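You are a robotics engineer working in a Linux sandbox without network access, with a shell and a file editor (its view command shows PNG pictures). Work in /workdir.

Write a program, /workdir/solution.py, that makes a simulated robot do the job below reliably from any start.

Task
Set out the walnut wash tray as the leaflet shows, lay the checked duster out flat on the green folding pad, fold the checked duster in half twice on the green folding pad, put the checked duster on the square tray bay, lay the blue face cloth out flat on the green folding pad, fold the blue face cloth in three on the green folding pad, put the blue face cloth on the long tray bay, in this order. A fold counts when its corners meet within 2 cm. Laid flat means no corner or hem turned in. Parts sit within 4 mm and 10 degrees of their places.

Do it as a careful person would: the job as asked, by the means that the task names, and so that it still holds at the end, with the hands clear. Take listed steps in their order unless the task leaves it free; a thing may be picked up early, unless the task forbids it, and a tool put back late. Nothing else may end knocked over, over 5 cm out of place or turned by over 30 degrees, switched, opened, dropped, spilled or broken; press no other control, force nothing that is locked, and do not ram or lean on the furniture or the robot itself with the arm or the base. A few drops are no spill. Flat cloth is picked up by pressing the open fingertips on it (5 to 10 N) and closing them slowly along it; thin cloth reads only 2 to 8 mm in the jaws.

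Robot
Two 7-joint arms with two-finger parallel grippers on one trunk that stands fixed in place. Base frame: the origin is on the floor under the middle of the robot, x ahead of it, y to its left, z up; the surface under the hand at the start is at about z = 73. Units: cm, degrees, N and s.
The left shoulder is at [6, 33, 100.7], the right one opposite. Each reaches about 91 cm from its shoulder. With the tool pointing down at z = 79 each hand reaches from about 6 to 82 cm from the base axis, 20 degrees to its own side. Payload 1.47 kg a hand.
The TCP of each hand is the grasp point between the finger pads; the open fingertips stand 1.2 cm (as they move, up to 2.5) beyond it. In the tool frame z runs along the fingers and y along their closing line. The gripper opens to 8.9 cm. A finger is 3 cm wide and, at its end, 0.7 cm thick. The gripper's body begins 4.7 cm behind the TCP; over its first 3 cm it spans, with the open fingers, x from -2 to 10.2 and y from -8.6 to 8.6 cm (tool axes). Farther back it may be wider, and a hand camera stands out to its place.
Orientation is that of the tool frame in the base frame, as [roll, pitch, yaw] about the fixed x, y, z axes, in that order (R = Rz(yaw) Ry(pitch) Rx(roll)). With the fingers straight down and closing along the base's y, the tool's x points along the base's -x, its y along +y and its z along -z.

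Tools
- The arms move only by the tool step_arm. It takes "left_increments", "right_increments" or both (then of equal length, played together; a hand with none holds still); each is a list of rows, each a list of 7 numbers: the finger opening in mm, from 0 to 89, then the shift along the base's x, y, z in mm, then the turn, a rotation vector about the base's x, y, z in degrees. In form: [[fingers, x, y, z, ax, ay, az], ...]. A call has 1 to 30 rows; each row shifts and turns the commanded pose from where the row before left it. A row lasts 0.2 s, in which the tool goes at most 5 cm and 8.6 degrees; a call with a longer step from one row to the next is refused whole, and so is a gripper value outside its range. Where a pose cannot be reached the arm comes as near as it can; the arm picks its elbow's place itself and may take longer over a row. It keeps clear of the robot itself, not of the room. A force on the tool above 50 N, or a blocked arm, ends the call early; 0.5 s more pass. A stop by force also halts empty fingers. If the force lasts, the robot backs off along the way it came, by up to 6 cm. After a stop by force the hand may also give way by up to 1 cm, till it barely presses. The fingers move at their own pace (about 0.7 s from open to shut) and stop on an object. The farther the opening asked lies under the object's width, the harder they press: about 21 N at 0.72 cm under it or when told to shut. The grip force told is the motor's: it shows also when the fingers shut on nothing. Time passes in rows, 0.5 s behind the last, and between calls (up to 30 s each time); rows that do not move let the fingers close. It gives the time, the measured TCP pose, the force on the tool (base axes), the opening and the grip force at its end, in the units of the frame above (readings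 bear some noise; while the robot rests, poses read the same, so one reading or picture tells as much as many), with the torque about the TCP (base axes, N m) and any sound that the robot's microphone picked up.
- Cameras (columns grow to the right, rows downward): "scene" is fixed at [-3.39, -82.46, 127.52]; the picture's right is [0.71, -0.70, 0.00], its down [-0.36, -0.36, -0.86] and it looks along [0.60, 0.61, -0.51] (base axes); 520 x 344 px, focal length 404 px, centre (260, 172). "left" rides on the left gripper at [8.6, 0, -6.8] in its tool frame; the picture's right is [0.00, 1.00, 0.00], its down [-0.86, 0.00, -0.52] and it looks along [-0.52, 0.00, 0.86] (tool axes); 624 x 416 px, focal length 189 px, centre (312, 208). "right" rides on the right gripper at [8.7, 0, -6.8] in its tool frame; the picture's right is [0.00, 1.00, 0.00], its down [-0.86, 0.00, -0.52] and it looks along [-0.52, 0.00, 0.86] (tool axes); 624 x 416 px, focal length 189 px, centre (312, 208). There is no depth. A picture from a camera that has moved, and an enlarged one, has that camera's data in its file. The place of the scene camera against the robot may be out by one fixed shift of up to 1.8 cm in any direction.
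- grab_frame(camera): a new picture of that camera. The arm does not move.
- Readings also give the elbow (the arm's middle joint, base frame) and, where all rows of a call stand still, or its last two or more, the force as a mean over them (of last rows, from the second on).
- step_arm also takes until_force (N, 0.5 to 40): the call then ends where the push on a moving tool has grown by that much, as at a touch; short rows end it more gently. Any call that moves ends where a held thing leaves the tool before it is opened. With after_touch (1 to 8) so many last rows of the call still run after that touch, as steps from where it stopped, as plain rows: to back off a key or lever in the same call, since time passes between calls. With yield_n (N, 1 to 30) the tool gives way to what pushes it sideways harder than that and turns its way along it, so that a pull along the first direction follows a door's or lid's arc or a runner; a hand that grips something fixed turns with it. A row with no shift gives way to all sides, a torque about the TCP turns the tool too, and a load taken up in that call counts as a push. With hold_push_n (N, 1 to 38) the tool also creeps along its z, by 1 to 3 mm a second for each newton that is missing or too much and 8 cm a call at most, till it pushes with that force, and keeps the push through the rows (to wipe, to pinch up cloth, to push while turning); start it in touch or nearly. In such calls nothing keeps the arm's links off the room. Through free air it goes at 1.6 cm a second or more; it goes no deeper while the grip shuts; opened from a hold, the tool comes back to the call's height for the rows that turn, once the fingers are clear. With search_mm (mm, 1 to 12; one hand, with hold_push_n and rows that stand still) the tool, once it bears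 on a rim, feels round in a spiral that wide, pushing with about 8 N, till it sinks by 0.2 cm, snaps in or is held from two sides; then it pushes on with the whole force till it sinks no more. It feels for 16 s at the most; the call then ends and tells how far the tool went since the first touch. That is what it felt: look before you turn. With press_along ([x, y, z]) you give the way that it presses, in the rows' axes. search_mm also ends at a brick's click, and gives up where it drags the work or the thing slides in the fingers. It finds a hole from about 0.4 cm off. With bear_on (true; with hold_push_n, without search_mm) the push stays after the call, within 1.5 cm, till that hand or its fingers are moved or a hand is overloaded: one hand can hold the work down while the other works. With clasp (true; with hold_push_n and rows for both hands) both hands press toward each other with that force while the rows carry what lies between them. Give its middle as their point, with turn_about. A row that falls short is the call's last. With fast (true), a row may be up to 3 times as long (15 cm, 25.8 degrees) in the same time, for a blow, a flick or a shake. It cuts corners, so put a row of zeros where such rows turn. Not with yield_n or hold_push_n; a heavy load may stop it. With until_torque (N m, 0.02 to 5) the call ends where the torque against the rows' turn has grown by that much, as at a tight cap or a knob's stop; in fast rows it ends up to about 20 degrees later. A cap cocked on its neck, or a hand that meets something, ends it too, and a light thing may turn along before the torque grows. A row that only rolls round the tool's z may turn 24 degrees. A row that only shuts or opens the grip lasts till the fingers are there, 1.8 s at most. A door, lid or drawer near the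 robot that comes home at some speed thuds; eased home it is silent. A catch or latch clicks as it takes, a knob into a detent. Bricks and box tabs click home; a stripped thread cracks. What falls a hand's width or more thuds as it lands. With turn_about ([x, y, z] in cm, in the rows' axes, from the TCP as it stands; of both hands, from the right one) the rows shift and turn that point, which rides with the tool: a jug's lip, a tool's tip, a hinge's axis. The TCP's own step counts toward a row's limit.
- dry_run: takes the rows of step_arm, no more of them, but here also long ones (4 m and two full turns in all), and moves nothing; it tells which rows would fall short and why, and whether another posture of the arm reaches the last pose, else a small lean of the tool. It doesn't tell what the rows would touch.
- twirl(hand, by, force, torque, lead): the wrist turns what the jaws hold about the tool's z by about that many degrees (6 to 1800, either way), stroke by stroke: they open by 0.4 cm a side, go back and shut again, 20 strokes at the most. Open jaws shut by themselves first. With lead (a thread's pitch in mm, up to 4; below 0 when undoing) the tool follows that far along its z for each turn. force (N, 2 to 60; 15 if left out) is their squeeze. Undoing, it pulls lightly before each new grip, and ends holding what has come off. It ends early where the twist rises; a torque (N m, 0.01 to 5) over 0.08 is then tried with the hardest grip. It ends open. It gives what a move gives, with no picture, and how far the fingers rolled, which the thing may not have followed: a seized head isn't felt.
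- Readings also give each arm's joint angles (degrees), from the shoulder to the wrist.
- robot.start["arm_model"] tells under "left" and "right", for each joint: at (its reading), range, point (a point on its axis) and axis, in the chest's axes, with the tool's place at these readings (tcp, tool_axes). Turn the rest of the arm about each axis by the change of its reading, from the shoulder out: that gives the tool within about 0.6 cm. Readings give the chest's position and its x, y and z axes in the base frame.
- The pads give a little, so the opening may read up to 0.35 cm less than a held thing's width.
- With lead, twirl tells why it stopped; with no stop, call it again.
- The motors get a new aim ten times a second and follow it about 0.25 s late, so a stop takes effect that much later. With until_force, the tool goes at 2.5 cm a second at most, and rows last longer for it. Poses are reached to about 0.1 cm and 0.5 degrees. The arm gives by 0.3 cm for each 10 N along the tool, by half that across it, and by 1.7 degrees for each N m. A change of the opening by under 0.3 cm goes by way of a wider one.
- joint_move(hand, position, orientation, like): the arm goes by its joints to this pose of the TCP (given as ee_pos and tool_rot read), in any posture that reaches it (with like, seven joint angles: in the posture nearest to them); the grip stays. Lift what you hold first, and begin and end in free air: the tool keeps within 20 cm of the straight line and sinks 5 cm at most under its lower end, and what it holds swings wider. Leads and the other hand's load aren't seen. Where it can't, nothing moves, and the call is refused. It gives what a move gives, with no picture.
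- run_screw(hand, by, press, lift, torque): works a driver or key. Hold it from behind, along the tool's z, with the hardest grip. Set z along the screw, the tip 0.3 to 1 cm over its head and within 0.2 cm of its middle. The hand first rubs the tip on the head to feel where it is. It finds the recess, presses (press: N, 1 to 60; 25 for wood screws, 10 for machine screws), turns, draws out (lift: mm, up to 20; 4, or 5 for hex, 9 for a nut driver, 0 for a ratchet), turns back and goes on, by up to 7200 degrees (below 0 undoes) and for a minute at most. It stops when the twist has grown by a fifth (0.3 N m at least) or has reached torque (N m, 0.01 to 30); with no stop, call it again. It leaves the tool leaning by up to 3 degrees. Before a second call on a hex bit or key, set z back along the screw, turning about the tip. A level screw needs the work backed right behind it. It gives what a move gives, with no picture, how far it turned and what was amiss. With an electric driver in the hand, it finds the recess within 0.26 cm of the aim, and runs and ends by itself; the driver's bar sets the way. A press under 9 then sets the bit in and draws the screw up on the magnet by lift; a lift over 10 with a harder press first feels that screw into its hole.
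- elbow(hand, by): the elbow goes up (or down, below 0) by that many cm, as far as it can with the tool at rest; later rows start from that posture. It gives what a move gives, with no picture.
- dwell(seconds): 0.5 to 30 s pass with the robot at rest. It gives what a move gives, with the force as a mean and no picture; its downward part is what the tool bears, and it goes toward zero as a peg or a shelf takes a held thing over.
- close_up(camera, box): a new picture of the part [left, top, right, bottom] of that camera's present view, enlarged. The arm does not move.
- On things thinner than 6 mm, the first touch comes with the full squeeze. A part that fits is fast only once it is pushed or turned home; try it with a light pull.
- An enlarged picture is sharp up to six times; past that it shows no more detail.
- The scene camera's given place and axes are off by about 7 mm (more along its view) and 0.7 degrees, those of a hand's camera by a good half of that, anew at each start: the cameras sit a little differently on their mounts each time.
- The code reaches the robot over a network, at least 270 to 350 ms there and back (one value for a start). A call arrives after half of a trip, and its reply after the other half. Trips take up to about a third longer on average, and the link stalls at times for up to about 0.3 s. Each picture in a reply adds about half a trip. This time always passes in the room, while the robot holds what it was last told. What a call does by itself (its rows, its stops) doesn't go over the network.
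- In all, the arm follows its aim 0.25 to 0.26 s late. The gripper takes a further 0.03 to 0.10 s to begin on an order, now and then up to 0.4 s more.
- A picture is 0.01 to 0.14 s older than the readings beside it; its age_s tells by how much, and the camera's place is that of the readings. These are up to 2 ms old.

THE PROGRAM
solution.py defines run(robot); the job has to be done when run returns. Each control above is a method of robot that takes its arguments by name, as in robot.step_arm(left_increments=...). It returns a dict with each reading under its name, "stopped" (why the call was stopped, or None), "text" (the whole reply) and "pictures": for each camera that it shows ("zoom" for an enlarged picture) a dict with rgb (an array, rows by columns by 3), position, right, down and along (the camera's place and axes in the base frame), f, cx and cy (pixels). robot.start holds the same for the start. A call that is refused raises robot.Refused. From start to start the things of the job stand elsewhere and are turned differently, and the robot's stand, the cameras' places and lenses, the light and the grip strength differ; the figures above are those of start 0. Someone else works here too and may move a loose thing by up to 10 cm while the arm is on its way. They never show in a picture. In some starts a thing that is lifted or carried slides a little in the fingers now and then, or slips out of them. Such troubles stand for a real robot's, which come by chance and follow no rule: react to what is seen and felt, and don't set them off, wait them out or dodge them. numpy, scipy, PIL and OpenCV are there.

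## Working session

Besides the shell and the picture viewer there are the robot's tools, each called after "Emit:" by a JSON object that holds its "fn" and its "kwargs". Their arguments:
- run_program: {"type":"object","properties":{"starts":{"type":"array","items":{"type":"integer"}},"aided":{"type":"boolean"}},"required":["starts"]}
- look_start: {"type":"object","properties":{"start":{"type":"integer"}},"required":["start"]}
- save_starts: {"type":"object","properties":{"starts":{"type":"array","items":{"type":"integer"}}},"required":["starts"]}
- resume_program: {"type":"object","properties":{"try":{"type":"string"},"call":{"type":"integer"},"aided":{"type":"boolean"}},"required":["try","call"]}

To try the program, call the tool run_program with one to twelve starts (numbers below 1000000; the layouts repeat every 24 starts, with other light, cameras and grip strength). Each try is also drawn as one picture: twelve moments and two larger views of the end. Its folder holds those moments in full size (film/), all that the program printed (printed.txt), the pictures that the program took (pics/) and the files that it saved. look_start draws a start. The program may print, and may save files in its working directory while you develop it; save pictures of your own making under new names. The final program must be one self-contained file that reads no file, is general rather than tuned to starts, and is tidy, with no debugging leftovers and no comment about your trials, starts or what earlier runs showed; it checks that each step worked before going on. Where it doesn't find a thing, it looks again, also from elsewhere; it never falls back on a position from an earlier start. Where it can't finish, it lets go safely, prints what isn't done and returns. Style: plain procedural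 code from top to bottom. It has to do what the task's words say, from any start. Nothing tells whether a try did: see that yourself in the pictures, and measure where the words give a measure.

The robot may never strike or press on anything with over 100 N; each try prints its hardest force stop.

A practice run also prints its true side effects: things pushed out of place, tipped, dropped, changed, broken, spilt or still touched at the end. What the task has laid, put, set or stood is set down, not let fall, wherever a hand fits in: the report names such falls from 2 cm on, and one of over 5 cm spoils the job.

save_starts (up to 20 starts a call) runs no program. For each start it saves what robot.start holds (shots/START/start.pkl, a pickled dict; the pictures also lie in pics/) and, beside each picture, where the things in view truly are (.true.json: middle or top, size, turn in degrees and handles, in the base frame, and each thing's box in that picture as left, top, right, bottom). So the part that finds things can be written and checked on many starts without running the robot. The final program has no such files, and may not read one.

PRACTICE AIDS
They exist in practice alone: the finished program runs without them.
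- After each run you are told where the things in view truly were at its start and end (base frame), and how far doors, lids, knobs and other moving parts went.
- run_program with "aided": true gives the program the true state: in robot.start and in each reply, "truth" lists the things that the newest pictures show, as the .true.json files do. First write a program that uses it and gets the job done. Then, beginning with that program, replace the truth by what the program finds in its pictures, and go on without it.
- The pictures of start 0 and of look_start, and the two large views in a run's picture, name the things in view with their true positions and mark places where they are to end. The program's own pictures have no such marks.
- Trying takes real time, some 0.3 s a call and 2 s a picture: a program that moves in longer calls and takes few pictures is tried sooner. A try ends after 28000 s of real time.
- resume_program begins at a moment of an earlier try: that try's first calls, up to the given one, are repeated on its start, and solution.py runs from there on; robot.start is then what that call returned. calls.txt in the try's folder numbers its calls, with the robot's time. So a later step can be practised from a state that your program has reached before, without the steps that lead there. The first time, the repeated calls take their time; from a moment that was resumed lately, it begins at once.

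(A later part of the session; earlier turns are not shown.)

```bash
cd /workdir; cat src/c_cloth.py | head -520
```

```text
# ---------------------------------------------------------------- seeing cloth

DUSTER, FACE_CLOTH = 'checked duster', 'blue face cloth'
CLOTH_SIZE = {DUSTER: 28.0, FACE_CLOTH: 26.0}
FLAT_SIDES = {DUSTER: (27.6, 27.8), FACE_CLOTH: (24.7, 25.7)}
CLOTH_Z = PAD_Z + 0.2
BITE = 3.2      # so much of a hem is taken between the jaws
LEAD = 1.5 * AHEAD


def cloth_mask(pic, cloth, where=True):
    red, blue, green = hues(pic)
    if cloth == DUSTER:
        mask = (red > 0.12) & (blue > 0.02 - 0.25 * red) & (red > blue)
    else:
        mask = (blue > 0.1) & (red < -0.1) & (red > -0.4 - 2 * blue)
    mask &= (pic['rgb'].max(2) > 35) & where
    found = patches(cv2.morphologyEx(mask.astype(np.uint8), cv2.MORPH_CLOSE, np.ones((5, 5), np.uint8)), 150)
    return found[0] if found else None


def outline(pic, cloth, z=CLOTH_Z):
    """The cloth's outline on the table, anticlockwise with a point every millimetre, or None."""
    ground = on_plane(pic, all_pixels(pic), z) - state['pad'][:2]
    mask = cloth_mask(pic, cloth, (abs(ground[..., 0] - 3) < 28) & (abs(ground[..., 1]) < 60))
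    if mask is None:
        return None
    line = gaussian_filter1d(on_plane(pic, border(mask), z), 1.0, axis=0, mode='wrap')
    if cross(line, np.roll(line, -1, 0)).sum() < 0:
        line = line[::-1]
    line = np.vstack([line, line[:1]])
    run = np.r_[0, np.cumsum(np.linalg.norm(np.diff(line, axis=0), axis=1))]
    return np.stack([np.interp(np.arange(0, run[-1], 0.1), run, line[:, k]) for k in range(2)], 1)


def area(line):
    return cross(line, np.roll(line, -1, 0)).sum() / 2


def straight_line(points):
    """A point on the best line through the points, its direction, and their scatter about it."""
    middle = points.mean(0)
    _, spread, ways = np.linalg.svd(points - middle, full_matrices=False)
    return middle, ways[0], spread[1] / math.sqrt(len(points))


def corners(line):
    """The outline's convex corners, each with a 'flaw' that is small for a true corner of the cloth."""
    count, found = len(line), []
    before, after = line - np.roll(line, 15, 0), np.roll(line, -15, 0) - line
    turn = np.degrees(np.arctan2(cross(before, after), (before * after).sum(1)))
    for i in np.nonzero(turn > 40)[0]:
        if turn[i] < turn[(i + np.arange(-15, 16)) % count].max():
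            continue
        (m0, back, r0), (m1, on, r1) = [straight_line(line[(i + way * np.arange(5, 35)) % count]) for way in (-1, 1)]
        back, on = back * np.sign(back @ (m0 - line[i])), on * np.sign(on @ (m1 - line[i]))
        if abs(cross(back, on)) < 0.3:
            continue
        point = m0 + back * cross(m1 - m0, on) / cross(back, on)
        angle = math.degrees(math.acos(back @ on))
        flaw = abs(angle - 90) / 20 + max(r0, r1) / 0.12 + norm(point - line[i]) / 0.6
        found.append(dict(index=i, point=point, back=back, on=on, angle=angle, flaw=flaw))
    return found


def quadrangle(line):
    """The four corners, anticlockwise, in which the outline's straightened sides meet."""
    box = cv2.boxPoints(cv2.minAreaRect(line.astype(np.float32))).astype(float)
    if area(box) < 0:
        box = box[::-1]
    ends = [int(np.argmin(np.linalg.norm(line - corner, axis=1))) for corner in box]
    sides = []
    for first, last in zip(ends, np.roll(ends, -1)):
        count = (last - first) % len(line)
        if count < 20:
            return box
        sides.append(straight_line(line[(first + np.arange(count // 10, count - count // 10)) % len(line)]))
    points = []
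    for (m0, d0, _), (m1, d1, _) in zip(sides[-1:] + sides[:-1], sides):
        if abs(cross(d0, d1)) < 0.5:
            return box
        points.append(m0 + d0 * cross(m1 - m0, d1) / cross(d0, d1))
    return np.array(points)


def side_lengths(quad):
    return np.linalg.norm(np.roll(quad, -1, 0) - quad, axis=1)


def corner_gaps(line, quad):
    return np.array([np.linalg.norm(line - corner, axis=1).min() for corner in quad])


def hems(quad):
    """Each side's two ends and its outward normal."""
    return [(np.array([first, last]), -left_of(unit(last - first))) for first, last in zip(quad, np.roll(quad, -1, 0))]


def hem_facing(quad, way):
    return max(hems(quad), key=lambda hem: hem[1] @ way)


def depth_in(line, point):
    return cv2.pointPolygonTest(line.astype(np.float32), (float(point[0]), float(point[1])), True)


def work_place():
    return np.array([max(state['pad'][0], 42), state['pad'][1]])


def look_at(cloth, point, z=CLOTH_Z, half=21):
    """Both hands draw back, and the cloth's outline is taken from over the point."""
    hand = 'left' if point[1] > state['pad'][1] - 15 else 'right'
    view = viewpoint(at(point - 2 * AHEAD, PAD_Z), 15 + 1.1 * half, 180)
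    move({hand: goal(at(place(hand), view[0][2])), OTHER[hand]: park(OTHER[hand])}, {hand: view})
    for h in HANDS:
        tidy_posture(h, 80)
    line = outline(close_up(hand, at(point, PAD_Z), half), cloth, z)
    if line is not None:  # DEV
        q = quadrangle(line); p = state['pad'][:2]; log('LOOK area', round(area(line)), 'sides', side_lengths(q).round(1), 'gaps', corner_gaps(line, q).round(1), 'mid', (q.mean(0) - p).round(1), 'K', [(*(k['point'] - p).round().astype(int).tolist(), round(k['angle']), round(float(k['flaw']), 1)) for k in corners(line)])  # DEV
        t = state['truth'].get(cloth)  # DEV
        if t: log('TRUE', (np.array(t['corners']) - at(p, PAD_Z)).round(1), 'top', round(t['top_z'] - PAD_Z, 1))  # DEV
    return line


def find_cloth(cloth, shift=(0, 0)):
    """The cloth's outline from straight above. It is looked for first at the shift from the pad, then all over the table."""
    for shift in (shift, (2, 26), (16, 30), (0, 0), (-4, -32), (18, 0), (4, 48)):
        point = state['pad'][:2] + shift
        for _ in range(3):
            line = look_at(cloth, point)
            if line is None or area(line) < 40:
                break
            if abs(line - point).max() < 19:
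                return line
            point = (line.min(0) + line.max(0)) / 2
        else:
            return line
    raise Trouble('the %s was not found' % cloth)


# ---------------------------------------------------------------- handling cloth

def holds_cloth(*hands):
    return all(jaws(hand) > 0.07 for hand in hands)


def tips(hand, point, height, yaw, lean=(0, 0), slant=0):
    """A goal with the fingertips so high over the point. The hand slants across its closing line as asked, or as its reach needs."""
    poses = []
    for extra in sorted(range(-56, 57, 2), key=lambda extra: abs(extra - slant)):
        attitude = np.r_[yaw, lean + extra * direction(yaw)]
        frame = tool_axes(attitude)
        poses.append((at(point, PAD_Z + height + 1.5 * abs(frame[2, 0])) - TIP * frame[:, 2], attitude))
        if stretch(hand, *poses[-1]) < LONGEST:
            break
    tcp, attitude = min(poses, key=lambda pose: stretch(hand, *pose))
    return goal(tcp, yaw, attitude[1:])


def with_grip(goals, grip):
    return {hand: (*rest, grip) for hand, (*rest, _) in goals.items()}


def shifted(shift, hands=HANDS):
    return {hand: goal(aim(hand) + shift) for hand in hands}


def approach(pose, opening):
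    """Brings the fingertips just over the cloth. pose(height) gives the hands' goals. If two hands must turn far, the left goes first."""
    high = with_grip(pose(17), opening)
    for hand in HANDS:
        if hand not in high and state['grip'][hand] > 5 and norm(place(hand) - park(hand)[0]) > 5:
            move({hand: park(hand)})
    if len(high) > 1 and sum(abs(high[h][1] - OUTWARD[h]) for h in HANDS) > 60:
        move({**high, 'right': goal([high['right'][0][0], *place('right')[1:]], min(high['right'][1], 270))})
    else:
        move(high)
    for hand in high:
        tidy_posture(hand)
    move(high, pose(7), pose(0.7))


def scooping(goals, opening, outward, depth):
    """The goals for jaws that are open at an edge, whose outward normal is given for each hand: the inner finger stands
    at the goal, on cloth that is so deep, and the hand is tipped so that the outer finger scrapes the pad."""
    tilt = math.asin(min(10 * depth / max(opening, 1), 0.15))
    return {h: goal(point + at(outward[h] * (opening / 20 + TIP * math.sin(tilt)), TIP * (math.cos(tilt) - 1)),
                    yaw, lean - math.degrees(tilt) * outward[h], opening) for h, (point, yaw, lean, _) in goals.items() if h in outward}


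def pinch(pose, opening, outward=None, depth=0, push=7):
    """Presses the open fingertips on the cloth and closes them along it; a hand that catches nothing tries again.
    At an edge the inner finger stays put, while the outer one sweeps in."""
    hands = list(pose(0))
    for wider, push in ((0, push), (7, 9), (14, 9)):
        sweep = {h: outward[h] if outward and (depth or not wider) else np.zeros(2) for h in hands}
        approach(lambda height: scooping(pose(height), opening + wider, sweep, depth), opening + wider)
        move({**shifted(0, hands), 'rows': 3}, *[scooping(pose(0.7), gap, sweep, depth) for gap in np.linspace(opening + wider, 0, 10)[1:]],
             {'rows': 1}, hold_push_n=push)
        tell('pinched')  # DEV
        hands = [h for h in hands if not holds_cloth(h)]
        if not hands:
            return
        log('MISS', hands)  # DEV
        move(shifted(2 * UP, hands))
    raise Trouble('the cloth was not caught')


def splay_for(span):
    """How far each of two hands has to lean outward when their fingertips are so close."""
    return 2.9 * (15 + 5 * any(flip % 360 for flip in state['flip'].values()) - span)


def abreast(middle, height, span, angle=90, lean=(0, 0), splay=0):
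    """Goals for both hands side by side, the left hand at that angle from the right one; with no span, for the right alone."""
    way, splay = direction(angle), max(splay, splay_for(span)) if span else 0
    return {h: tips(h, middle + SIDE[h] * span / 2 * way, height, OUTWARD[h] + angle - 90 + state['flip'][h],
                    np.asarray(lean) - SIDE[h] * splay * way) for h in (HANDS if span else ['right'])}


def stand_abreast(ends, prefer=90, flip=360):
    """The middle, span and angle for a hand at each end. A wrist that is short of range is turned on by the flip."""
    middle, span, angle = np.mean(ends, 0), norm(ends[1] - ends[0]), nearest_turn(heading(ends[1] - ends[0]), prefer, 180)
    state['flip'] = {}
    for h in HANDS:
        point, yaw = middle + SIDE[h] * span / 2 * direction(angle), OUTWARD[h] + angle - 90
        state['flip'][h] = next((-SIDE[h] * by for by in (0, flip) if in_range(h, point, yaw - SIDE[h] * by)), -SIDE[h] * 180)
    return middle, span, angle


def draw_down(pose, end, ahead, hang, drag=3):
    """Legs that lay hanging cloth down by drawing it along. pose(place, height) gives the hands' goals."""
    return [pose(end - (hang + drag + 2) * ahead, hang + 4), {**pose(end - (hang + drag) * ahead, hang + 0.5), 'step': 2.5},
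            {**pose(end - 2 * ahead, 2.5), 'step': 3}]


def let_go(hands, ahead, opening=45):
    """Opens the jaws while the hands go on a little, so that the rear fingers leave the cloth in place, and lifts them."""
    move({**with_grip(shifted(at(ahead * opening / 25, 0), hands), opening), 'rows': 5, 'ease': True},
         shifted(at(ahead * opening / 25, 9), hands))


def shake(hands):
    move(*[shifted(at(shift * AHEAD, 0), hands) for shift in (2.2, -2.2, 2.2, -2.2, 0)], {'rows': 5})


def shake_out(hand):
    """Jerks the hand up and down and to and fro, to loosen a tangle."""
    jerks = [(0, -100), (0, 100)] * 2 + [(60, 0), (-120, 0), (120, 0), (-120, 0), (60, 0)] + [(0, 0)] * 8
    keep(state['robot'].step_arm(fast=True, **{hand + '_increments': [[0, x, 0, z, 0, 0, 0] for x, z in jerks]}))


def draw_taut():
    """The hands go apart until the hem between them is straight. Returns the span at which to hold it."""
    if not holds_cloth(*HANDS):
        raise Trouble('a corner slipped')
    move({**{h: goal(place(h) + [0, 4 * SIDE[h], 0]) for h in HANDS}, 'rows': 13}, until_force=2.5)
    tell('taut')  # DEV
    return norm(place('left') - place('right')) - 0.6


def move_anyhow(*legs):
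    try:
        move(*legs)
    except Trouble:
        pass


def lift_clear(hands):
    move_anyhow({**{h: goal(grip=89 if place(h)[2] > 82 else 35) for h in hands}, 'rows': 4})
    move_anyhow({h: goal(at(place(h), max(place(h)[2], 90))) for h in hands})
    for hand in hands:
        move_anyhow({hand: park(hand)})
        tidy_posture(hand)


def put_down_anyhow():
    """After a mishap: lowers whatever cloth is held, onto the pad if it hangs high, lets go and lifts the hands clear."""
    holders = [h for h in HANDS if state['grip'][h] < 5 and holds_cloth(h)]
    if any(place(h)[2] > 86 for h in holders):
        if len(holders) == 1:
            lift_clear([OTHER[holders[0]]])
        middle, span = work_place(), 20 * (len(holders) - 1)
        move_anyhow({h: goal(at(place(h), max(place(h)[2], 104))) for h in holders},
                    *[{h: tips(h, middle + [x, SIDE[h] * span / 2], height, OUTWARD[h]) for h in holders} for x, height in ((-10, 28), (8, 2))])
    if holders:
        move_anyhow({h: goal(at(place(h), min(place(h)[2], 78.5))) for h in holders})
    lift_clear(HANDS)


# ---------------------------------------------------------------- laying cloth out flat

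def hanging_place():
    return np.array([min(state['pad'][0] - 3, 42), state['pad'][1], 122.0])


def inward(hand, lean):
    return 0, -SIDE[hand] * lean


def against_tray(line):
    return line[:, 1].min() < state['tray'][1] + TRAY_HALF + 1.7


def spot_clear_of_walls(line):
    """Where a cloth in or against the tray can be pinched without catching a wall or meeting a part."""
    spots = [placed(state['tray'], (x, y)) for y in range(-10, 34) for x in range(-12, -3 if y < 24 else 16)
             if min(abs(y - wall) for wall in (SQUARE_BAY[2], TRAY_HALF)) > 4.5]
    return max(spots, key=lambda spot: depth_in(line, spot))


def pick_up_heap(line):
    """A hand takes the heap, if it can near its outermost lobe, and holds it up over the pad. Returns that hand."""
    pad, hand = state['pad'][:2], 'left' if line[:, 1].mean() > state['pad'][1] - 15 else 'right'
    reach = np.linalg.norm(line - line.mean(0), axis=1) - 100 * (line[:, 0] < max(pad[0] - PAD_HALF, 27))
    lobe = line[np.argmax(reach)]
    way = unit(line[np.linalg.norm(line - lobe, axis=1) < 6].mean(0) - lobe)
    spot, opening = lobe + 4 * way, 60
    yaw = yaw_to_close_along(hand, spot, left_of(way), 180 + 45 * SIDE[hand])
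    if spot[1] < state['tray'][1] + TRAY_HALF + 8:
        spot, opening, yaw = spot_clear_of_walls(line), 45, 180
    pinch(lambda height: {hand: tips(hand, spot, height, yaw)}, opening)
    move({hand: goal(at(spot, 104 if hand == 'left' else 114))}, {hand: goal(hanging_place(), OUTWARD[hand], inward(hand, 35))})
    shake_out(hand)
    return hand


def lowest_pixel(pic, cloth, top):
    """The lowest point in the picture of the cloth that hangs from the top."""
    ray = rays(pic, all_pixels(pic))
    mask = cloth_mask(pic, cloth, abs(pic['position'][0] + ray[..., 0] * (top[1] - pic['position'][1]) / ray[..., 1] - top[0]) < 16)
    if mask is None:
        raise Trouble('the hanging cloth is not seen')
    slope = ray[mask, 2] / np.abs(ray[mask, 1])
    return all_pixels(pic)[mask][slope < slope.min() + 1.5 / pic['f']].mean(0)


def take_lowest_point(hand, cloth, deeper):
    """The hand takes the lowest point of the cloth that hangs from the other. Returns the hanging length."""
    side, top = SIDE[hand], place(OTHER[hand])
    attitude = OUTWARD[hand], inward(hand, 70)
    move({hand: goal([top[0], top[1] + 22 * side, 98], *attitude, 89)})
    pic = picture(hand)
    ray = rays(pic, lowest_pixel(pic, cloth, top))
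    height = max(pic['position'][2] + ray[2] * (top[1] - pic['position'][1]) / ray[1] + 5.5, 91)
    pics = []
    for shift in (-7, 7):
        move({hand: goal([top[0] + shift, top[1] + 15 * side, height])})
        pics.append(picture(hand))
    tip = triangulate(pics, [lowest_pixel(pic, cloth, top) for pic in pics])
    log('tip', tip, 'len', norm(tip - top))  # DEV
    if norm((tip - top)[:2]) > 16 or not 9 < top[2] - tip[2] < 42:
        raise Trouble('the lowest point of the cloth is not clear')
    fingers = axes(hand)[:, 2]
    spot = tip + (0.7 + 0.6 * deeper) * UP + (deeper - 0.5) * fingers
    move({hand: goal(spot - 8 * fingers, grip=80)}, {hand: goal(spot), 'step': 3}, {hand: goal(grip=0), 'rows': 5})
    tell('took')  # DEV
    return norm(tip - top)


def hand_over(hand):
    """The hand that holds the low end goes up, while the other comes down and, unless that end has slipped, lets go.
    Returns the hand that is then free."""
    giver, start, top = OTHER[hand], place(hand), hanging_place()
    span, legs = 0.85 * norm(start - place(giver)), []
    for part, angle in ((0.5, 55), (1, 110)):
        point = start + (top - start) * part
        apart = span * np.array([0, SIDE[giver] * math.sin(math.radians(angle)), math.cos(math.radians(angle))])
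        legs.append({hand: goal(point, lean=inward(hand, 70 - 35 * part)), 'step': 4,
                     giver: goal(point + apart, lean=inward(giver, 35))})
    move(*legs)
    free = giver if holds_cloth(hand) else hand
    move({free: goal(grip=70), 'rows': 3}, {free: goal(top + [0, 26 * SIDE[free], -5]), OTHER[free]: goal(top)})
    shake_out(OTHER[free])
    return free


def take_opposite_corners(cloth, holder):
    """The hands take the lowest point in turn, until the cloth hangs at the length of its diagonal."""
    hand, taken, missed = OTHER[holder], 0, 0
    while missed < 3:
        if not holds_cloth(OTHER[hand]):
            raise Trouble('the cloth is not in the jaws')
        length = take_lowest_point(hand, cloth, 1.5 * missed)
        if not holds_cloth(hand):
            missed += 1
            move({hand: goal(grip=89), 'rows': 3}, {hand: goal(place(hand) + [0, 9 * SIDE[hand], 2])})
            continue
        taken, missed = taken + 1, 0
        if (taken > 1 and length > 1.05 * CLOTH_SIZE[cloth]) or taken == 4:
            return
        hand = hand_over(hand)
    raise Trouble('no corner was caught')


def take_apex(cloth, span):
    """Lays the cloth as a triangle from its diagonal, and the right hand goes over to the apex. Returns the taut span."""
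    pad, size = state['pad'][:2], CLOTH_SIZE[cloth]
    end = np.array([max(pad[0] - 12, 33), pad[1]])
    move(*draw_down(lambda xy, height: abreast(xy, height, span, splay=20), end, -AHEAD, 0.6 * size, 4),
         {**abreast(end, 0.5, span, splay=20), 'step': 2})
    move({'right': goal(grip=40), 'rows': 3}, {'right': goal(place('right') + [0, -3, 8])})
    for inset, opening in ((2.0, 45), (2.8, 55), (3.5, 60)):
        move({'right': viewpoint(at(pad + [1, -6], PAD_Z), 32, OUTWARD['right'], 15)})
        line = outline(close_up('right', at(pad + [1, 0], PAD_Z), 20), cloth)
        found = [] if line is None else corners(line)
        log('apex', [(*(k['point'] - pad).round().astype(int).tolist(), round(k['angle']), round(float(k['flaw']), 1), round(norm(k['point'] - place('left')[:2]))) for k in found])  # DEV
        found = [k for k in found if norm(k['point'] - place('left')[:2]) > 0.6 * size]
        if not found or not holds_cloth('left'):
            raise Trouble('no corner shows')
        apex = max(found, key=lambda k: k['point'][0] - 2 * k['flaw'])
        spot = line[apex['index']] + inset * (apex['on'] + apex['back'])
        yaw = yaw_to_close_along('right', spot, apex['back'], 90)
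        pinch(lambda height: {'right': tips('right', spot, height, yaw)}, opening)
        move(shifted(at(unit(place('left')[:2] - spot), 3), ['right']))
        if jaws('right') > 0.12:
            break
        let_go(['right'], 0 * AHEAD)
    else:
        raise Trouble('the corner was not caught')
    span = norm(place('left') - place('right'))
    move(shifted(10 * UP), abreast(hanging_place()[:2], size + 6, span))
    return draw_taut()


def lay_from_hem(cloth, span, ahead):
    """Lays out the cloth that hangs from two neighbouring corners."""
    hang = CLOTH_SIZE[cloth] - BITE
    end = np.maximum(work_place() + ahead * (hang - CLOTH_SIZE[cloth] / 2 + 3), [29, -np.inf])
    move(abreast(hanging_place()[:2], hang + 7, span))
    shake(HANDS)
    if not holds_cloth(*HANDS):
        raise Trouble('a corner slipped')
    move(*draw_down(lambda xy, height: abreast(xy, height, span), end, ahead, hang), {**abreast(end, 0.5, span), 'step': 1})
    let_go(HANDS, ahead)
    return ahead


def lay_from_heap(cloth, line):
    """Finds two neighbouring corners of the heap and lays the cloth out from them. Returns the direction of laying."""
    state['flip'] = {hand: 0 for hand in HANDS}
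    take_opposite_corners(cloth, pick_up_heap(line))
    low = min(HANDS, key=lambda h: place(h)[2])
    span, middle = norm(place('left') - place('right')), at(state['pad'][:2] + [4, 0], 105)
    apart = span * np.array([0, 0.33 * SIDE[low], -0.3])
    move({low: goal(middle + apart, lean=inward(low, 50)), OTHER[low]: goal(middle - apart, lean=inward(OTHER[low], 30))})
    span = take_apex(cloth, span - 2)
    if span > 1.05 * CLOTH_SIZE[cloth]:
        span = take_apex(cloth, span)
    return lay_from_hem(cloth, span, AHEAD)


def best_hem(cloth, line):
    """The ends and the outward normal of the straight edge that looks most like a whole hem, or None.
    Hems at the sides, which are awkward for two hands, count for less."""
    size, best = CLOTH_SIZE[cloth], None
    for first, last in itertools.permutations(corners(line), 2):
        ends = np.array([first['point'], last['point']])
        length, way = norm(ends[1] - ends[0]), unit(ends[1] - ends[0])
        between = np.roll(line, -first['index'], 0)[:(last['index'] - first['index']) % len(line)]
        bow = np.abs(cross(between - ends[0], way)).max()
        flaw = min(first['flaw'], 4) + min(last['flaw'], 4) + bow + 0.6 * abs(length - size) + 1.5 * abs(way @ AHEAD)
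        if 0.65 * size < length < 1.08 * size and bow < 2.5 and min(first['flaw'], last['flaw']) < 3 and (best is None or flaw < best[0]):
            best = flaw, ends, -left_of(way)
    log('hem', best and (round(float(best[0]), 1), (best[1] - state['pad'][:2]).round().tolist()))  # DEV
    return best and best[1:]


def lay_again(cloth, line, ends, normal, face):
    """Takes the cloth up by the ends of a hem and lays it out again, with face -1 the other way up. Returns the direction of laying."""
    way = unit(ends[1] - ends[0])
    spots = [next((end + sign * way * inset for inset in np.arange(1.8, 6, 0.3)
                   if depth_in(line, end + sign * way * inset - 3.6 * normal) > 1.2), end + sign * way * 6) - BITE * normal
             for end, sign in zip(ends, (1, -1))]
    middle, span, angle = stand_abreast(spots, 90 - 20 * np.sign(np.mean(ends, 0)[1]), 180)
    pinch(lambda height: abreast(middle, height, span, angle), 45, dict.fromkeys(HANDS, normal))
    move(abreast(middle - 2 * normal, 4, span, angle))
    if not holds_cloth(*HANDS):
        raise Trouble('the hem was not caught')
    move(*[abreast(hanging_place()[:2], CLOTH_SIZE[cloth] + 2, span, turned) for turned in np.linspace(angle, 90, 4)])
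    log('span', span)  # DEV
    return lay_from_hem(cloth, draw_taut(), face * AHEAD * np.sign(direction(angle - 90) @ normal))


def draw_smooth(cloth, line, way):
    """Presses the fingertips on the ends of the hem that faces that way and draws the cloth along, which smooths what trails."""
    spots, normal = hem_facing(quadrangle(line), way)
    spots = [next((spot - back * normal for back in np.arange(0, 4, 0.1) if depth_in(line, spot - back * normal) > 1.9), spot)
             for spot in drawn_in(spots, 2.4)]
    middle, span, angle = stand_abreast(spots)
    end = state['pad'][:2] + way * np.clip((middle - state['pad'][:2]) @ way + 3, CLOTH_SIZE[cloth] / 2 - 0.6, PAD_HALF - 2.9)
    lean = -AHEAD * np.clip(2.5 * (36 - end[0]), 0, 22)
    approach(lambda height: abreast(middle, height, span, angle, lean), 0)
    move({**shifted(0), 'rows': 3}, {**abreast(end, 0.7, span + 0.6, 90, lean), 'step': 0.6}, hold_push_n=5)
    move(shifted(8 * UP))


def fits(line, length, width, slack):
    """Whether the outline is a rectangle of that size, with whole corners."""
    quad = quadrangle(line)
    sides = side_lengths(quad)
    misfit = min(abs(np.roll(sides, k) - [length, width, length, width]).max() for k in (0, 1))
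    return misfit < slack and corner_gaps(line, quad).max() < slack


def lay_flat(cloth, line):
    """Works on the cloth until its outline is whole, on the pad. Returns the outline."""
    ahead, before, face, worth_drawing = AHEAD, 0, 1, []
    for _ in range(50):
        covered, on_the_pad = area(line) / np.prod(FLAT_SIDES[cloth]), abs(line - state['pad'][:2]).max() < PAD_HALF + 0.5
        if fits(line, *FLAT_SIDES[cloth], 0.7) and covered > 0.97 and on_the_pad:
            return line
        if state['reading']['clock'] > state['limit'] + 120 * (covered < 0.955): return line  # DEV
        try:
            if worth_drawing and covered > worth_drawing.pop(0) and not against_tray(line):
                ahead = -ahead
                log('SMOOTH', 'd')  # DEV
```

```bash
cd /workdir; sed -n 520,720p src/c_cloth.py; cat src/x_exp11.py src/x_head.py src/x_exp8.py
```

```text
                log('SMOOTH', 'd')  # DEV
                draw_smooth(cloth, line, ahead)
            else:
                hem = covered > max(0.53, min(before + 0.03, 0.8)) and not against_tray(line) and best_hem(cloth, line)
                before, face, worth_drawing = covered if hem else 0, -face if hem else face, []
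                log(('RELAY' if face > 0 else 'VRELAY') if hem else 'HEAP')  # DEV
                ahead = lay_again(cloth, line, *hem, face) if hem else lay_from_heap(cloth, line)
                worth_drawing = [0.86, 0.95, 0.965]
        except Trouble as trouble:
            log('TROUBLE', trouble)  # DEV
            put_down_anyhow()
        line = find_cloth(cloth)
    raise Trouble('the %s would not lie flat' % cloth)


# ---------------------------------------------------------------- folding, and into the tray

def fold_line(line, ahead, share):
    """The ends of the line across the cloth that lies at this share of its length in that direction."""
    quad = quadrangle(line)
    rear, front = hem_facing(quad, -ahead)[0], hem_facing(quad, ahead)[0][::-1]
    return rear + (front - rear) * share


def drawn_in(ends, by):
    way = unit(ends[1] - ends[0])
    return ends + [by * way, -by * way]


def lift_by_line(spots, hang, prefer):
    """Both hands pinch the cloth at the spots and lift it. Returns their middle, span and angle."""
    middle, span, angle = stand_abreast(spots, prefer, 180)
    pinch(lambda height: abreast(middle, height, span, angle), 48)
    move({**abreast(middle, hang, span, angle), 'step': 2})
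    if not holds_cloth(*HANDS):
        raise Trouble('the fold was not caught')
    return middle, span, angle


def lay_crease(pose, end, ahead, level=1.05, tilt=40):
    """Tips the held crease forward onto the cloth's level and slides the fingers off it. pose(place, height, lean) gives the goals."""
    down = pose(end, level, -tilt * ahead)
    move({**down, 'step': 1})
    move({**with_grip(shifted(0, down), 22), 'rows': 4, 'ease': True}, {**shifted(at(3 * ahead, 3), down), 'step': 1.5},
         pose(end + 3 * ahead, 12))


def crosswise():
    """The hands' angle for a hem that runs away from the robot: the hand on the pad's side is the near one."""
    return 0 if state['pad'][1] < 0 else 180


def folding_way():
    """The face cloth is folded towards the robot's middle."""
    return LEFT if state['pad'][1] < 0 else -LEFT


def book(point, height, span, closed, last):
    """Goals for the hands as they close like a book, by that angle; point is the place of the first hand once they have.
    The last hand goes a little further ahead, as its half has to go round the outside of the second crease."""
    gap, turn = 3.5, math.radians(closed)
    bend = gap * math.pi / 2
    apart = (span - bend) * math.cos(turn) + bend * np.sinc(turn / math.pi)
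    lean = max(2.9 * (15 + closed / 45 - apart), 0)
    return {h: tips(h, point + (SIDE[last] * gap + SIDE[h] * apart) / 2 * LEFT + (h == last) * closed / 90 * LEAD, height,
                    OUTWARD[h] - SIDE[h] * closed, inward(h, lean)) for h in HANDS}


def fold_in_four(cloth, line):
    """The cloth is lifted by its middle line and laid down in half. The hands keep hold of that crease,
    close like a book to bring its two halves face to face, and lay these down one upon the other."""
    hang, pad = CLOTH_SIZE[cloth] / 2 - 2.2, state['pad']
    end = np.array([max(pad[0] + 2, 44), pad[1]])
    span = lift_by_line(drawn_in(fold_line(line, AHEAD, 0.5), 6.3), hang + 2, 90)[1]
    move(*draw_down(lambda point, height: abreast(point, height, span), end, AHEAD, hang, 2),
         {**abreast(end, 1, span), 'step': 1}, {'rows': 3}, {**abreast(end - 7 * AHEAD, hang, span), 'step': 2})
    last = 'left' if pad[1] > 0 else 'right'
    first, ahead = OTHER[last], -SIDE[last] * LEFT
    end = np.array([max(pad[0] - 4, 42), pad[1]]) + 3 * ahead
    opened, shut = end - 5 * AHEAD - 3 * ahead, end - (hang + 4) * ahead
    move({**book(opened, hang + 5, span, 0, last), 'step': 2},
         *[{**book(opened + (shut - opened) * closed / 90, hang + 5, span, closed, last), 'rows': 3} for closed in range(15, 91, 15)], {'rows': 4})
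    if not holds_cloth(*HANDS):
        raise Trouble('the crease slipped')
    move(*draw_down(lambda point, height: book(point, height, span, 90, last), end, ahead, hang, 2)[1:])
    move({first: book(end, 1.05, span, 90, last)[first], last: book(end, 2.2, span, 90, last)[last], 'step': 1})
    move({first: goal(grip=22), 'rows': 4, 'ease': True}, {**shifted(at(3 * ahead, 3), [first]), 'step': 1.5},
         shifted(at(4 * ahead, 14), [first]), {first: park(first)})
    move({last: tips(last, end + LEAD - 1.5 * ahead, 2.6, 180), 'step': 1})
    lay_crease(lambda point, height, lean=(0, 0): {last: tips(last, point, height, 180, lean)}, end + LEAD, ahead, 1.8)


def cloth_end(hand, cloth, start, ahead):
    """The last point of the cloth on the pad, going from the start in that direction."""
    pic = picture(hand)
    mask, points = cloth_mask(pic, cloth), np.array([at(start + way * ahead, CLOTH_Z) for way in np.arange(4, 18, 0.1)])
    covered = [] if mask is None else points[sample(pic, mask.astype(float), points) > 0.5]
    if not len(covered):
        raise Trouble('the far hem is not seen')
    return covered[-1, :2]


def fold_in_three(cloth, line):
    """The cloth is lifted a third of the way along, and that crease is laid on the far hem: three layers in one move."""
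    ahead = folding_way()
    middle, span, first_angle = lift_by_line(drawn_in(fold_line(line, ahead, 1 / 3), 1.8), CLOTH_SIZE[cloth] / 3 - 1.7, crosswise())
    way = direction(first_angle)
    ahead = left_of(way) * np.sign(left_of(way) @ ahead)
    far = {h: cloth_end(h, cloth, middle + SIDE[h] * (span / 2 - 2) * way, ahead) for h in HANDS}
    log('far hem', [round(float((far[h] - middle) @ ahead), 1) for h in HANDS])  # DEV
    end, angle = (far['left'] + far['right']) / 2 - 1.9 * ahead, nearest_turn(heading(far['left'] - far['right']), first_angle, 360)

    def pose(point, height, lean=(0, 0)):
        return abreast(point, height, span, angle, lean)

    move(*[{**pose(end - back * ahead, height, -lean * ahead), 'step': 1.5} for back, height, lean in ((4.9, 6.5, 0), (1.5, 4.8, 5), (0.2, 2.8, 20))])
    lay_crease(pose, end, ahead)
    move({h: goal(place(h) + [0, 12 * SIDE[h], 3]) for h in HANDS})


def bay_middle(bay):
    return placed(state['tray'], [(bay[0] + bay[1]) / 2, (bay[2] + bay[3]) / 2])


def draw_into_square_bay(cloth, line):
    """The right hand lifts the duster's second crease and leads it round a bend and over the tray's rim, the hems trailing."""
    ends, normal = hem_facing(quadrangle(line), -AHEAD)
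    first, ahead = ends.mean(0) - 2.5 * normal, direction(state['tray'][2] - 90)
    last = bay_middle(SQUARE_BAY) + 4.8 * ahead
    turns = np.linspace(heading(normal) % 360, state['tray'][2] + 270, 7)
    bend = np.array([9.3 * direction(turn) - 8.5 * left_of(direction(turn)) for turn in turns])
    bend += first - bend[0]
    bend += normal * max((bend[-1] - last) @ left_of(ahead), 0)

    def pose(point, height, lean=(0, 0), turn=turns[-1]):
        return {'right': tips('right', point, height, turn - 90, lean)}

    pinch(lambda height: pose(first, height, turn=turns[0]), 40, {'right': normal}, 0.5)
    move(*[{**pose(point, 4.5, turn=turn), 'step': 1.2} for point, turn in zip([first, *bend], [turns[0], *turns])])
    if not holds_cloth('right'):
        raise Trouble('the %s was not caught' % cloth)
    view(10)  # DEV
    move({**pose(last - 14 * ahead, 5.5), 'step': 1.5}, {**pose(last - 2 * ahead, 5.5), 'step': 1.5})
    lay_crease(pose, last, ahead, 1.5, 30)


def facing(middle, height, span, angle, lean, aside, slant):
    """Goals for the hands facing each other, the right hand at that angle from the left one, each set aside and leaning outward.
    The left one slants, to keep its wrist from under the right arm."""
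    way, yaw = direction(angle), nearest_turn(angle + 90, 135, 180)
    return {h: tips(h, middle - SIDE[h] * span / 2 * way + aside[h] * left_of(way), height, yaw, SIDE[h] * lean[h] * way,
                    -slant * (h == 'left')) for h in HANDS}


def sling_into_long_bay(cloth, line):
    """The hands take the strip by its two ends, near the lower crease where the layers stand apart, and carry it sagging between them.
    If the bay is far for the left hand, that takes its end further left and stops as near as it can."""
    bite, depth, push, slack, trial = state['sling']; off = 0
    edges = {h: hem_facing(quadrangle(line), -SIDE[h] * AHEAD) for h in HANDS}
    spots = [ends.mean(0) - bite * normal for ends, normal in edges.values()]
    middle, span, angle = np.mean(spots, 0), norm(spots[1] - spots[0]), heading(spots[1] - spots[0])
    sag, slack, usual = span * math.sqrt(0.3 * (1 - slack)) + 1.5, slack * span, -off * folding_way()[1]
    for short in np.arange(0, 20, 0.3):
        shift, aside = min(short, 1.3), {'left': min(usual + max(short - 1.3, 0), 2.2), 'right': usual}
        swing = max(short - shift - aside['left'] + usual, 0)
        end, turn = bay_middle(LONG_BAY) + [-shift, shift + swing / 2], state['tray'][2] - math.degrees(swing / span)
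        lean = {'left': 7 + 4 * shift + 2 * swing, 'right': 15}
        point, yaw, tilt, _ = facing(end, 1.2, span, turn, lean, aside, 32)['left']
        if stretch('left', point, np.r_[yaw, tilt]) < LONGEST + 1.5:
            break
    log('short of the bay', short, tilt, aside['left'], swing)  # DEV
    if trial: end, turn = np.array([work_place()[0], middle[1]]), 0  # DEV
    if trial == 1: measure_stack(lambda height: facing(middle, height, span, angle, dict.fromkeys(HANDS, 0), aside, 0), {h: normal for h, (_, normal) in edges.items()})  # DEV
    pinch(lambda height: facing(middle, height, span, angle, dict.fromkeys(HANDS, 0), aside, 0), 10 * bite + 15,
          {h: normal for h, (_, normal) in edges.items()}, depth, push)
    peek(HANDS)  # DEV

    def pose(part, height, apart):
        if trial: part = 0  # DEV
        return facing(middle + part * (end - middle), height, apart, angle + part * (turn - angle),
                      {h: lean[h] + 2.5 * max(16 - apart, 0) for h in HANDS}, aside, 32 * part)

    move({**pose(0, sag, slack), 'step': 1.2}, {**pose(0, 10 + sag, slack), 'step': 2.5})
    view(11); tell('lifted')  # DEV
    if not holds_cloth(*HANDS):
        raise Trouble('the %s was not caught' % cloth)
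    move(*[{**pose(part, 10 + sag, slack), 'step': 2.5} for part in (0.3, 0.6, 0.8, 1)])
    move({**pose(1, sag + 1, slack), 'step': 2}, {**pose(1, 0.6 * sag + 1, 0.35 * slack + 0.65 * span), 'step': 1}, {**pose(1, 1.2, span), 'step': 1})
    move({**with_grip(pose(1, 1.5, span + 2.4), 30), 'rows': 5, 'ease': True}, {**pose(1, 4.5, span + 4), 'step': 2})
    move({'right': goal(place('right') + [0, -10, 16])})
    move({'left': goal(place('left') + [2, 12, 8])}, {'left': goal(at(work_place() - 6 * LEFT, 98), lean=(0, 0))}, {'left': park('left')})


LAY={0: [44.28, 13.46, 100.36, 39.15, -24.67, 106.24], 1: [42.33, 18.68, 101.1, 35.23, -60.4, 101.43], 2: [43.9, 34.62, 105.88, 40.7, -53.02, 106.68], 3: [36.87, 13.17, 107.6, 33.26, -62.38, 98.76], 4: [43.78, 15.01, 105.75, 40.8, -21.86, 107.69], 5: [47.48, 15.26, 97.05, 35.02, -60.63, 101.34], 6: [43.8, 14.95, 99.72, 45.74, -28.57, 103.9], 7: [41.11, 21.31, 105.96, 46.68, -64.76, 99.88], 8: [47.51, 27.54, 101.84, 46.99, -64.39, 105.39], 9: [49.18, 11.56, 97.78, 33.22, -62.4, 101.9], 10: [39.55, 24.02, 104.21, 54.38, -8.93, 99.73], 11: [39.86, 23.5, 103.84, 44.79, -11.66, 104.46], 12: [56.92, 31.8, 99.68, 61.31, -19.17, 97.56], 13: [49.37, 20.31, 97.17, 35.26, -60.37, 105.53], 14: [41.62, 20.23, 104.04, 44.39, -67.52, 103.49], 15: [44.69, 38.35, 101.82, 50.25, -59.56, 100.51], 16: [49.24, 33.67, 97.41, 45.59, -8.03, 102.76], 17: [42.21, 19.03, 101.82, 47.09, -28.04, 102.4], 18: [48.66, 21.99, 97.19, 47.34, -63.94, 100.98], 19: [47.95, 32.76, 102.8, 38.91, -55.88, 104.99], 20: [45.0, 10.72, 98.35, 43.37, -28.65, 102.9], 21: [42.51, 18.3, 106.47, 35.38, -60.23, 101.67], 22: [38.8, 25.25, 105.68, 59.81, -21.16, 97.55], 23: [47.71, 23.99, 97.42, 49.21, -22.22, 98.74]}
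def layout():
    v=np.array(state['robot'].start['left_ee_pos']+state['robot'].start['right_ee_pos']); return min(LAY,key=lambda k:np.linalg.norm(v-LAY[k]))
def peek(hands=('left',)):
    for h in hands: close_up(h, place(h)+2*axes(h)[:,2], 4.5)


def view(half=15):
    """test only: the scene camera's view of the low hands"""
    pic=state['robot'].start['pictures']['scene']; pic={k:np.array(v,float) for k,v in pic.items() if k in('position','right','down','along','f','cx','cy')}
    low=[place(h) for h in HANDS if state['grip'][h]<5] or [place('right')]
    p=np.mean(low,0); p[2]=(p[2]+73)/2; c=project(pic,p); r=half*pic['f']/((p-pic['position'])@pic['along']); sz=np.array([1.5*r,r]); c=np.clip(c,sz,[520,344]-sz)
    keep(state['robot'].close_up(camera='scene',box=[int(v) for v in np.r_[c-sz,c+sz]]))


def scene(p,half):
    pic=state['robot'].start['pictures']['scene']; pic={k:np.array(v,float) for k,v in pic.items() if k in('position','right','down','along','f','cx','cy')}
    c=project(pic,p); r=half*pic['f']/((p-pic['position'])@pic['along']); sz=np.array([1.5*r,r]); c=np.clip(c,sz,[520,344]-sz)
    keep(state['robot'].close_up(camera='scene',box=[int(v) for v in np.r_[c-sz,c+sz]]))
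def attempt(f,*a):
    try: f(*a)
    except Exception as e:
        import traceback; log('TROUBLE', e, traceback.format_exc()[-300:].replace('\n','|')); put_down_anyhow()

def measure_stack(pose,out):
    approach(lambda height: scooping(pose(height),45,out,0),45)
    for depth in (0,0.12,0.24,0.36):
        move(scooping(pose(0.8),45,out,depth))
        move({**shifted(0),'rows':7},hold_push_n=8); r=state['reading']; o=[]
        for h in HANDS:
            F,T=r[h+'_wrist_force'],r[h+'_wrist_torque']; x=(-0.023*F[0]-T[1])/max(F[2],1)*100
            o.append((r[h+'_ee_pos'][2],F[2],'out%.1f'%(x*out[h][0]),r[h+'_width']))
        log('STACK',depth,o)
    move(shifted(3*UP))
def blue(k):
    cloth=FACE_CLOTH; state['limit']=state['reading']['clock']+170
    line=lay_flat(cloth,find_cloth(cloth,(14,30))); log('FOLD')
    fold_in_three(cloth,line)
    for j in range(3):
        line=find_cloth(cloth)
        state['sling']=(4.2,(0.1,0.2)[(k+j)%2],9,(0.9,0.7)[k//2%2],(1,2,0)[j]); log('SLING',state['sling'])
        sling_into_long_bay(cloth,line)
    look_at(cloth,bay_middle(LONG_BAY),74.2,16); scene(at(bay_middle(LONG_BAY)-10*AHEAD,74.5),6)
def run(robot):
    begin(robot)
    k=STARTS.index(layout())
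    try:
        get_ready(); find_tray(); tell('ready')
        log('BLUE'); attempt(blue,k)
    except Exception as e:
        import traceback; log(traceback.format_exc()[-500:])
    tell('end'); pickle.dump(state['replies'],open('log.pkl','wb'))
STARTS=[8,12,4,5,10,6,2,11,7,15,22,9]
LAY={0: [44.28, 13.46, 100.36, 39.15, -24.67, 106.24], 1: [42.33, 18.68, 101.1, 35.23, -60.4, 101.43], 2: [43.9, 34.62, 105.88, 40.7, -53.02, 106.68], 3: [36.87, 13.17, 107.6, 33.26, -62.38, 98.76], 4: [43.78, 15.01, 105.75, 40.8, -21.86, 107.69], 5: [47.48, 15.26, 97.05, 35.02, -60.63, 101.34], 6: [43.8, 14.95, 99.72, 45.74, -28.57, 103.9], 7: [41.11, 21.31, 105.96, 46.68, -64.76, 99.88], 8: [47.51, 27.54, 101.84, 46.99, -64.39, 105.39], 9: [49.18, 11.56, 97.78, 33.22, -62.4, 101.9], 10: [39.55, 24.02, 104.21, 54.38, -8.93, 99.73], 11: [39.86, 23.5, 103.84, 44.79, -11.66, 104.46], 12: [56.92, 31.8, 99.68, 61.31, -19.17, 97.56], 13: [49.37, 20.31, 97.17, 35.26, -60.37, 105.53], 14: [41.62, 20.23, 104.04, 44.39, -67.52, 103.49], 15: [44.69, 38.35, 101.82, 50.25, -59.56, 100.51], 16: [49.24, 33.67, 97.41, 45.59, -8.03, 102.76], 17: [42.21, 19.03, 101.82, 47.09, -28.04, 102.4], 18: [48.66, 21.99, 97.19, 47.34, -63.94, 100.98], 19: [47.95, 32.76, 102.8, 38.91, -55.88, 104.99], 20: [45.0, 10.72, 98.35, 43.37, -28.65, 102.9], 21: [42.51, 18.3, 106.47, 35.38, -60.23, 101.67], 22: [38.8, 25.25, 105.68, 59.81, -21.16, 97.55], 23: [47.71, 23.99, 97.42, 49.21, -22.22, 98.74]}
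def layout():
    v=np.array(state['robot'].start['left_ee_pos']+state['robot'].start['right_ee_pos']); return min(LAY,key=lambda k:np.linalg.norm(v-LAY[k]))
def peek(hands=('left',)):
    for h in hands: close_up(h, place(h)+2*axes(h)[:,2], 4.5)


def view(half=15):
    """test only: the scene camera's view of the low hands"""
    pic=state['robot'].start['pictures']['scene']; pic={k:np.array(v,float) for k,v in pic.items() if k in('position','right','down','along','f','cx','cy')}
    low=[place(h) for h in HANDS if state['grip'][h]<5] or [place('right')]
    p=np.mean(low,0); p[2]=(p[2]+73)/2; c=project(pic,p); r=half*pic['f']/((p-pic['position'])@pic['along']); sz=np.array([1.5*r,r]); c=np.clip(c,sz,[520,344]-sz)
    keep(state['robot'].close_up(camera='scene',box=[int(v) for v in np.r_[c-sz,c+sz]]))


def scene(p,half):
    pic=state['robot'].start['pictures']['scene']; pic={k:np.array(v,float) for k,v in pic.items() if k in('position','right','down','along','f','cx','cy')}
    c=project(pic,p); r=half*pic['f']/((p-pic['position'])@pic['along']); sz=np.array([1.5*r,r]); c=np.clip(c,sz,[520,344]-sz)
    keep(state['robot'].close_up(camera='scene',box=[int(v) for v in np.r_[c-sz,c+sz]]))
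def attempt(f,*a):
    try: f(*a)
    except Exception as e:
        import traceback; log('TROUBLE', e, traceback.format_exc()[-300:].replace('\n','|')); put_down_anyhow()
LAY={0: [44.28, 13.46, 100.36, 39.15, -24.67, 106.24], 1: [42.33, 18.68, 101.1, 35.23, -60.4, 101.43], 2: [43.9, 34.62, 105.88, 40.7, -53.02, 106.68], 3: [36.87, 13.17, 107.6, 33.26, -62.38, 98.76], 4: [43.78, 15.01, 105.75, 40.8, -21.86, 107.69], 5: [47.48, 15.26, 97.05, 35.02, -60.63, 101.34], 6: [43.8, 14.95, 99.72, 45.74, -28.57, 103.9], 7: [41.11, 21.31, 105.96, 46.68, -64.76, 99.88], 8: [47.51, 27.54, 101.84, 46.99, -64.39, 105.39], 9: [49.18, 11.56, 97.78, 33.22, -62.4, 101.9], 10: [39.55, 24.02, 104.21, 54.38, -8.93, 99.73], 11: [39.86, 23.5, 103.84, 44.79, -11.66, 104.46], 12: [56.92, 31.8, 99.68, 61.31, -19.17, 97.56], 13: [49.37, 20.31, 97.17, 35.26, -60.37, 105.53], 14: [41.62, 20.23, 104.04, 44.39, -67.52, 103.49], 15: [44.69, 38.35, 101.82, 50.25, -59.56, 100.51], 16: [49.24, 33.67, 97.41, 45.59, -8.03, 102.76], 17: [42.21, 19.03, 101.82, 47.09, -28.04, 102.4], 18: [48.66, 21.99, 97.19, 47.34, -63.94, 100.98], 19: [47.95, 32.76, 102.8, 38.91, -55.88, 104.99], 20: [45.0, 10.72, 98.35, 43.37, -28.65, 102.9], 21: [42.51, 18.3, 106.47, 35.38, -60.23, 101.67], 22: [38.8, 25.25, 105.68, 59.81, -21.16, 97.55], 23: [47.71, 23.99, 97.42, 49.21, -22.22, 98.74]}
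def layout():
    v=np.array(state['robot'].start['left_ee_pos']+state['robot'].start['right_ee_pos']); return min(LAY,key=lambda k:np.linalg.norm(v-LAY[k]))
def peek(hands=('left',)):
    for h in hands: close_up(h, place(h)+2*axes(h)[:,2], 4.5)


def view(half=15):
    """test only: the scene camera's view of the low hands"""
    pic=state['robot'].start['pictures']['scene']; pic={k:np.array(v,float) for k,v in pic.items() if k in('position','right','down','along','f','cx','cy')}
    low=[place(h) for h in HANDS if state['grip'][h]<5] or [place('right')]
    p=np.mean(low,0); p[2]=(p[2]+73)/2; c=project(pic,p); r=half*pic['f']/((p-pic['position'])@pic['along']); sz=np.array([1.5*r,r]); c=np.clip(c,sz,[520,344]-sz)
    keep(state['robot'].close_up(camera='scene',box=[int(v) for v in np.r_[c-sz,c+sz]]))


def scene(p,half):
    pic=state['robot'].start['pictures']['scene']; pic={k:np.array(v,float) for k,v in pic.items() if k in('position','right','down','along','f','cx','cy')}
    c=project(pic,p); r=half*pic['f']/((p-pic['position'])@pic['along']); sz=np.array([1.5*r,r]); c=np.clip(c,sz,[520,344]-sz)
    keep(state['robot'].close_up(camera='scene',box=[int(v) for v in np.r_[c-sz,c+sz]]))
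def attempt(f,*a):
    try: f(*a)
    except Exception as e:
        import traceback; log('TROUBLE', e, traceback.format_exc()[-300:].replace('\n','|')); put_down_anyhow()
def unpinch(pose,opening,outward,depth):
    move(*[scooping(pose(0.8),gap,outward,depth) for gap in np.linspace(0,opening,8)[1:]]); move(shifted(8*UP,list(outward)))
def duster(k):
    cloth=DUSTER; state['limit']=300; state['zflip']=360
    line=lay_flat(cloth,find_cloth(cloth,(2,26))); log('FOLD')
    fold_in_four(cloth,line)
    line=find_cloth(cloth)
    if k%2:
        state['sled']=(*SLED[(k//2+1)%3],True); log('SLED',state['sled']); draw_into_square_bay(cloth,line); line=find_cloth(cloth)
    state['sled']=(*SLED[k//2%3],False); log('SLED',state['sled'])
    draw_into_square_bay(cloth,line)
    look_at(cloth,bay_middle(SQUARE_BAY),74.2,11); move({'right':park('right')}); scene(at(bay_middle(SQUARE_BAY)-3*AHEAD,74.5),7)
def blue(k):
    cloth=FACE_CLOTH; state['limit']=state['reading']['clock']+200; state['zflip']=180
    line=lay_flat(cloth,find_cloth(cloth,(14,30))); log('FOLD')
    fold_in_three(cloth,line); line=find_cloth(cloth)
    for j in range(3):
        state['sling']=(*SLING[(k+j)%4],j<2); log('SLING',state['sling'])
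        sling_into_long_bay(cloth,line)
        if j<2: line=find_cloth(cloth)
    look_at(cloth,bay_middle(LONG_BAY),74.2,16); scene(at(bay_middle(LONG_BAY)-10*AHEAD,74.5),6)
def run(robot):
    begin(robot)
    k=STARTS.index(layout())
    try:
        get_ready(); find_tray(); tell('ready')
        attempt(duster,k); log('BLUE'); attempt(blue,k)
    except Exception as e:
        import traceback; log(traceback.format_exc()[-500:])
    tell('end'); pickle.dump(state['replies'],open('log.pkl','wb'))
STARTS=[0,12,4,5,10,6,16,3,7,15,22,8]
SLED=[(2.5,0.5),(3.0,0.7),(2.2,0.35)]
SLING=[(3.2,0.4,0),(3.2,0.6,0),(2.4,0.4,0),(3.2,0.45,44)]
```

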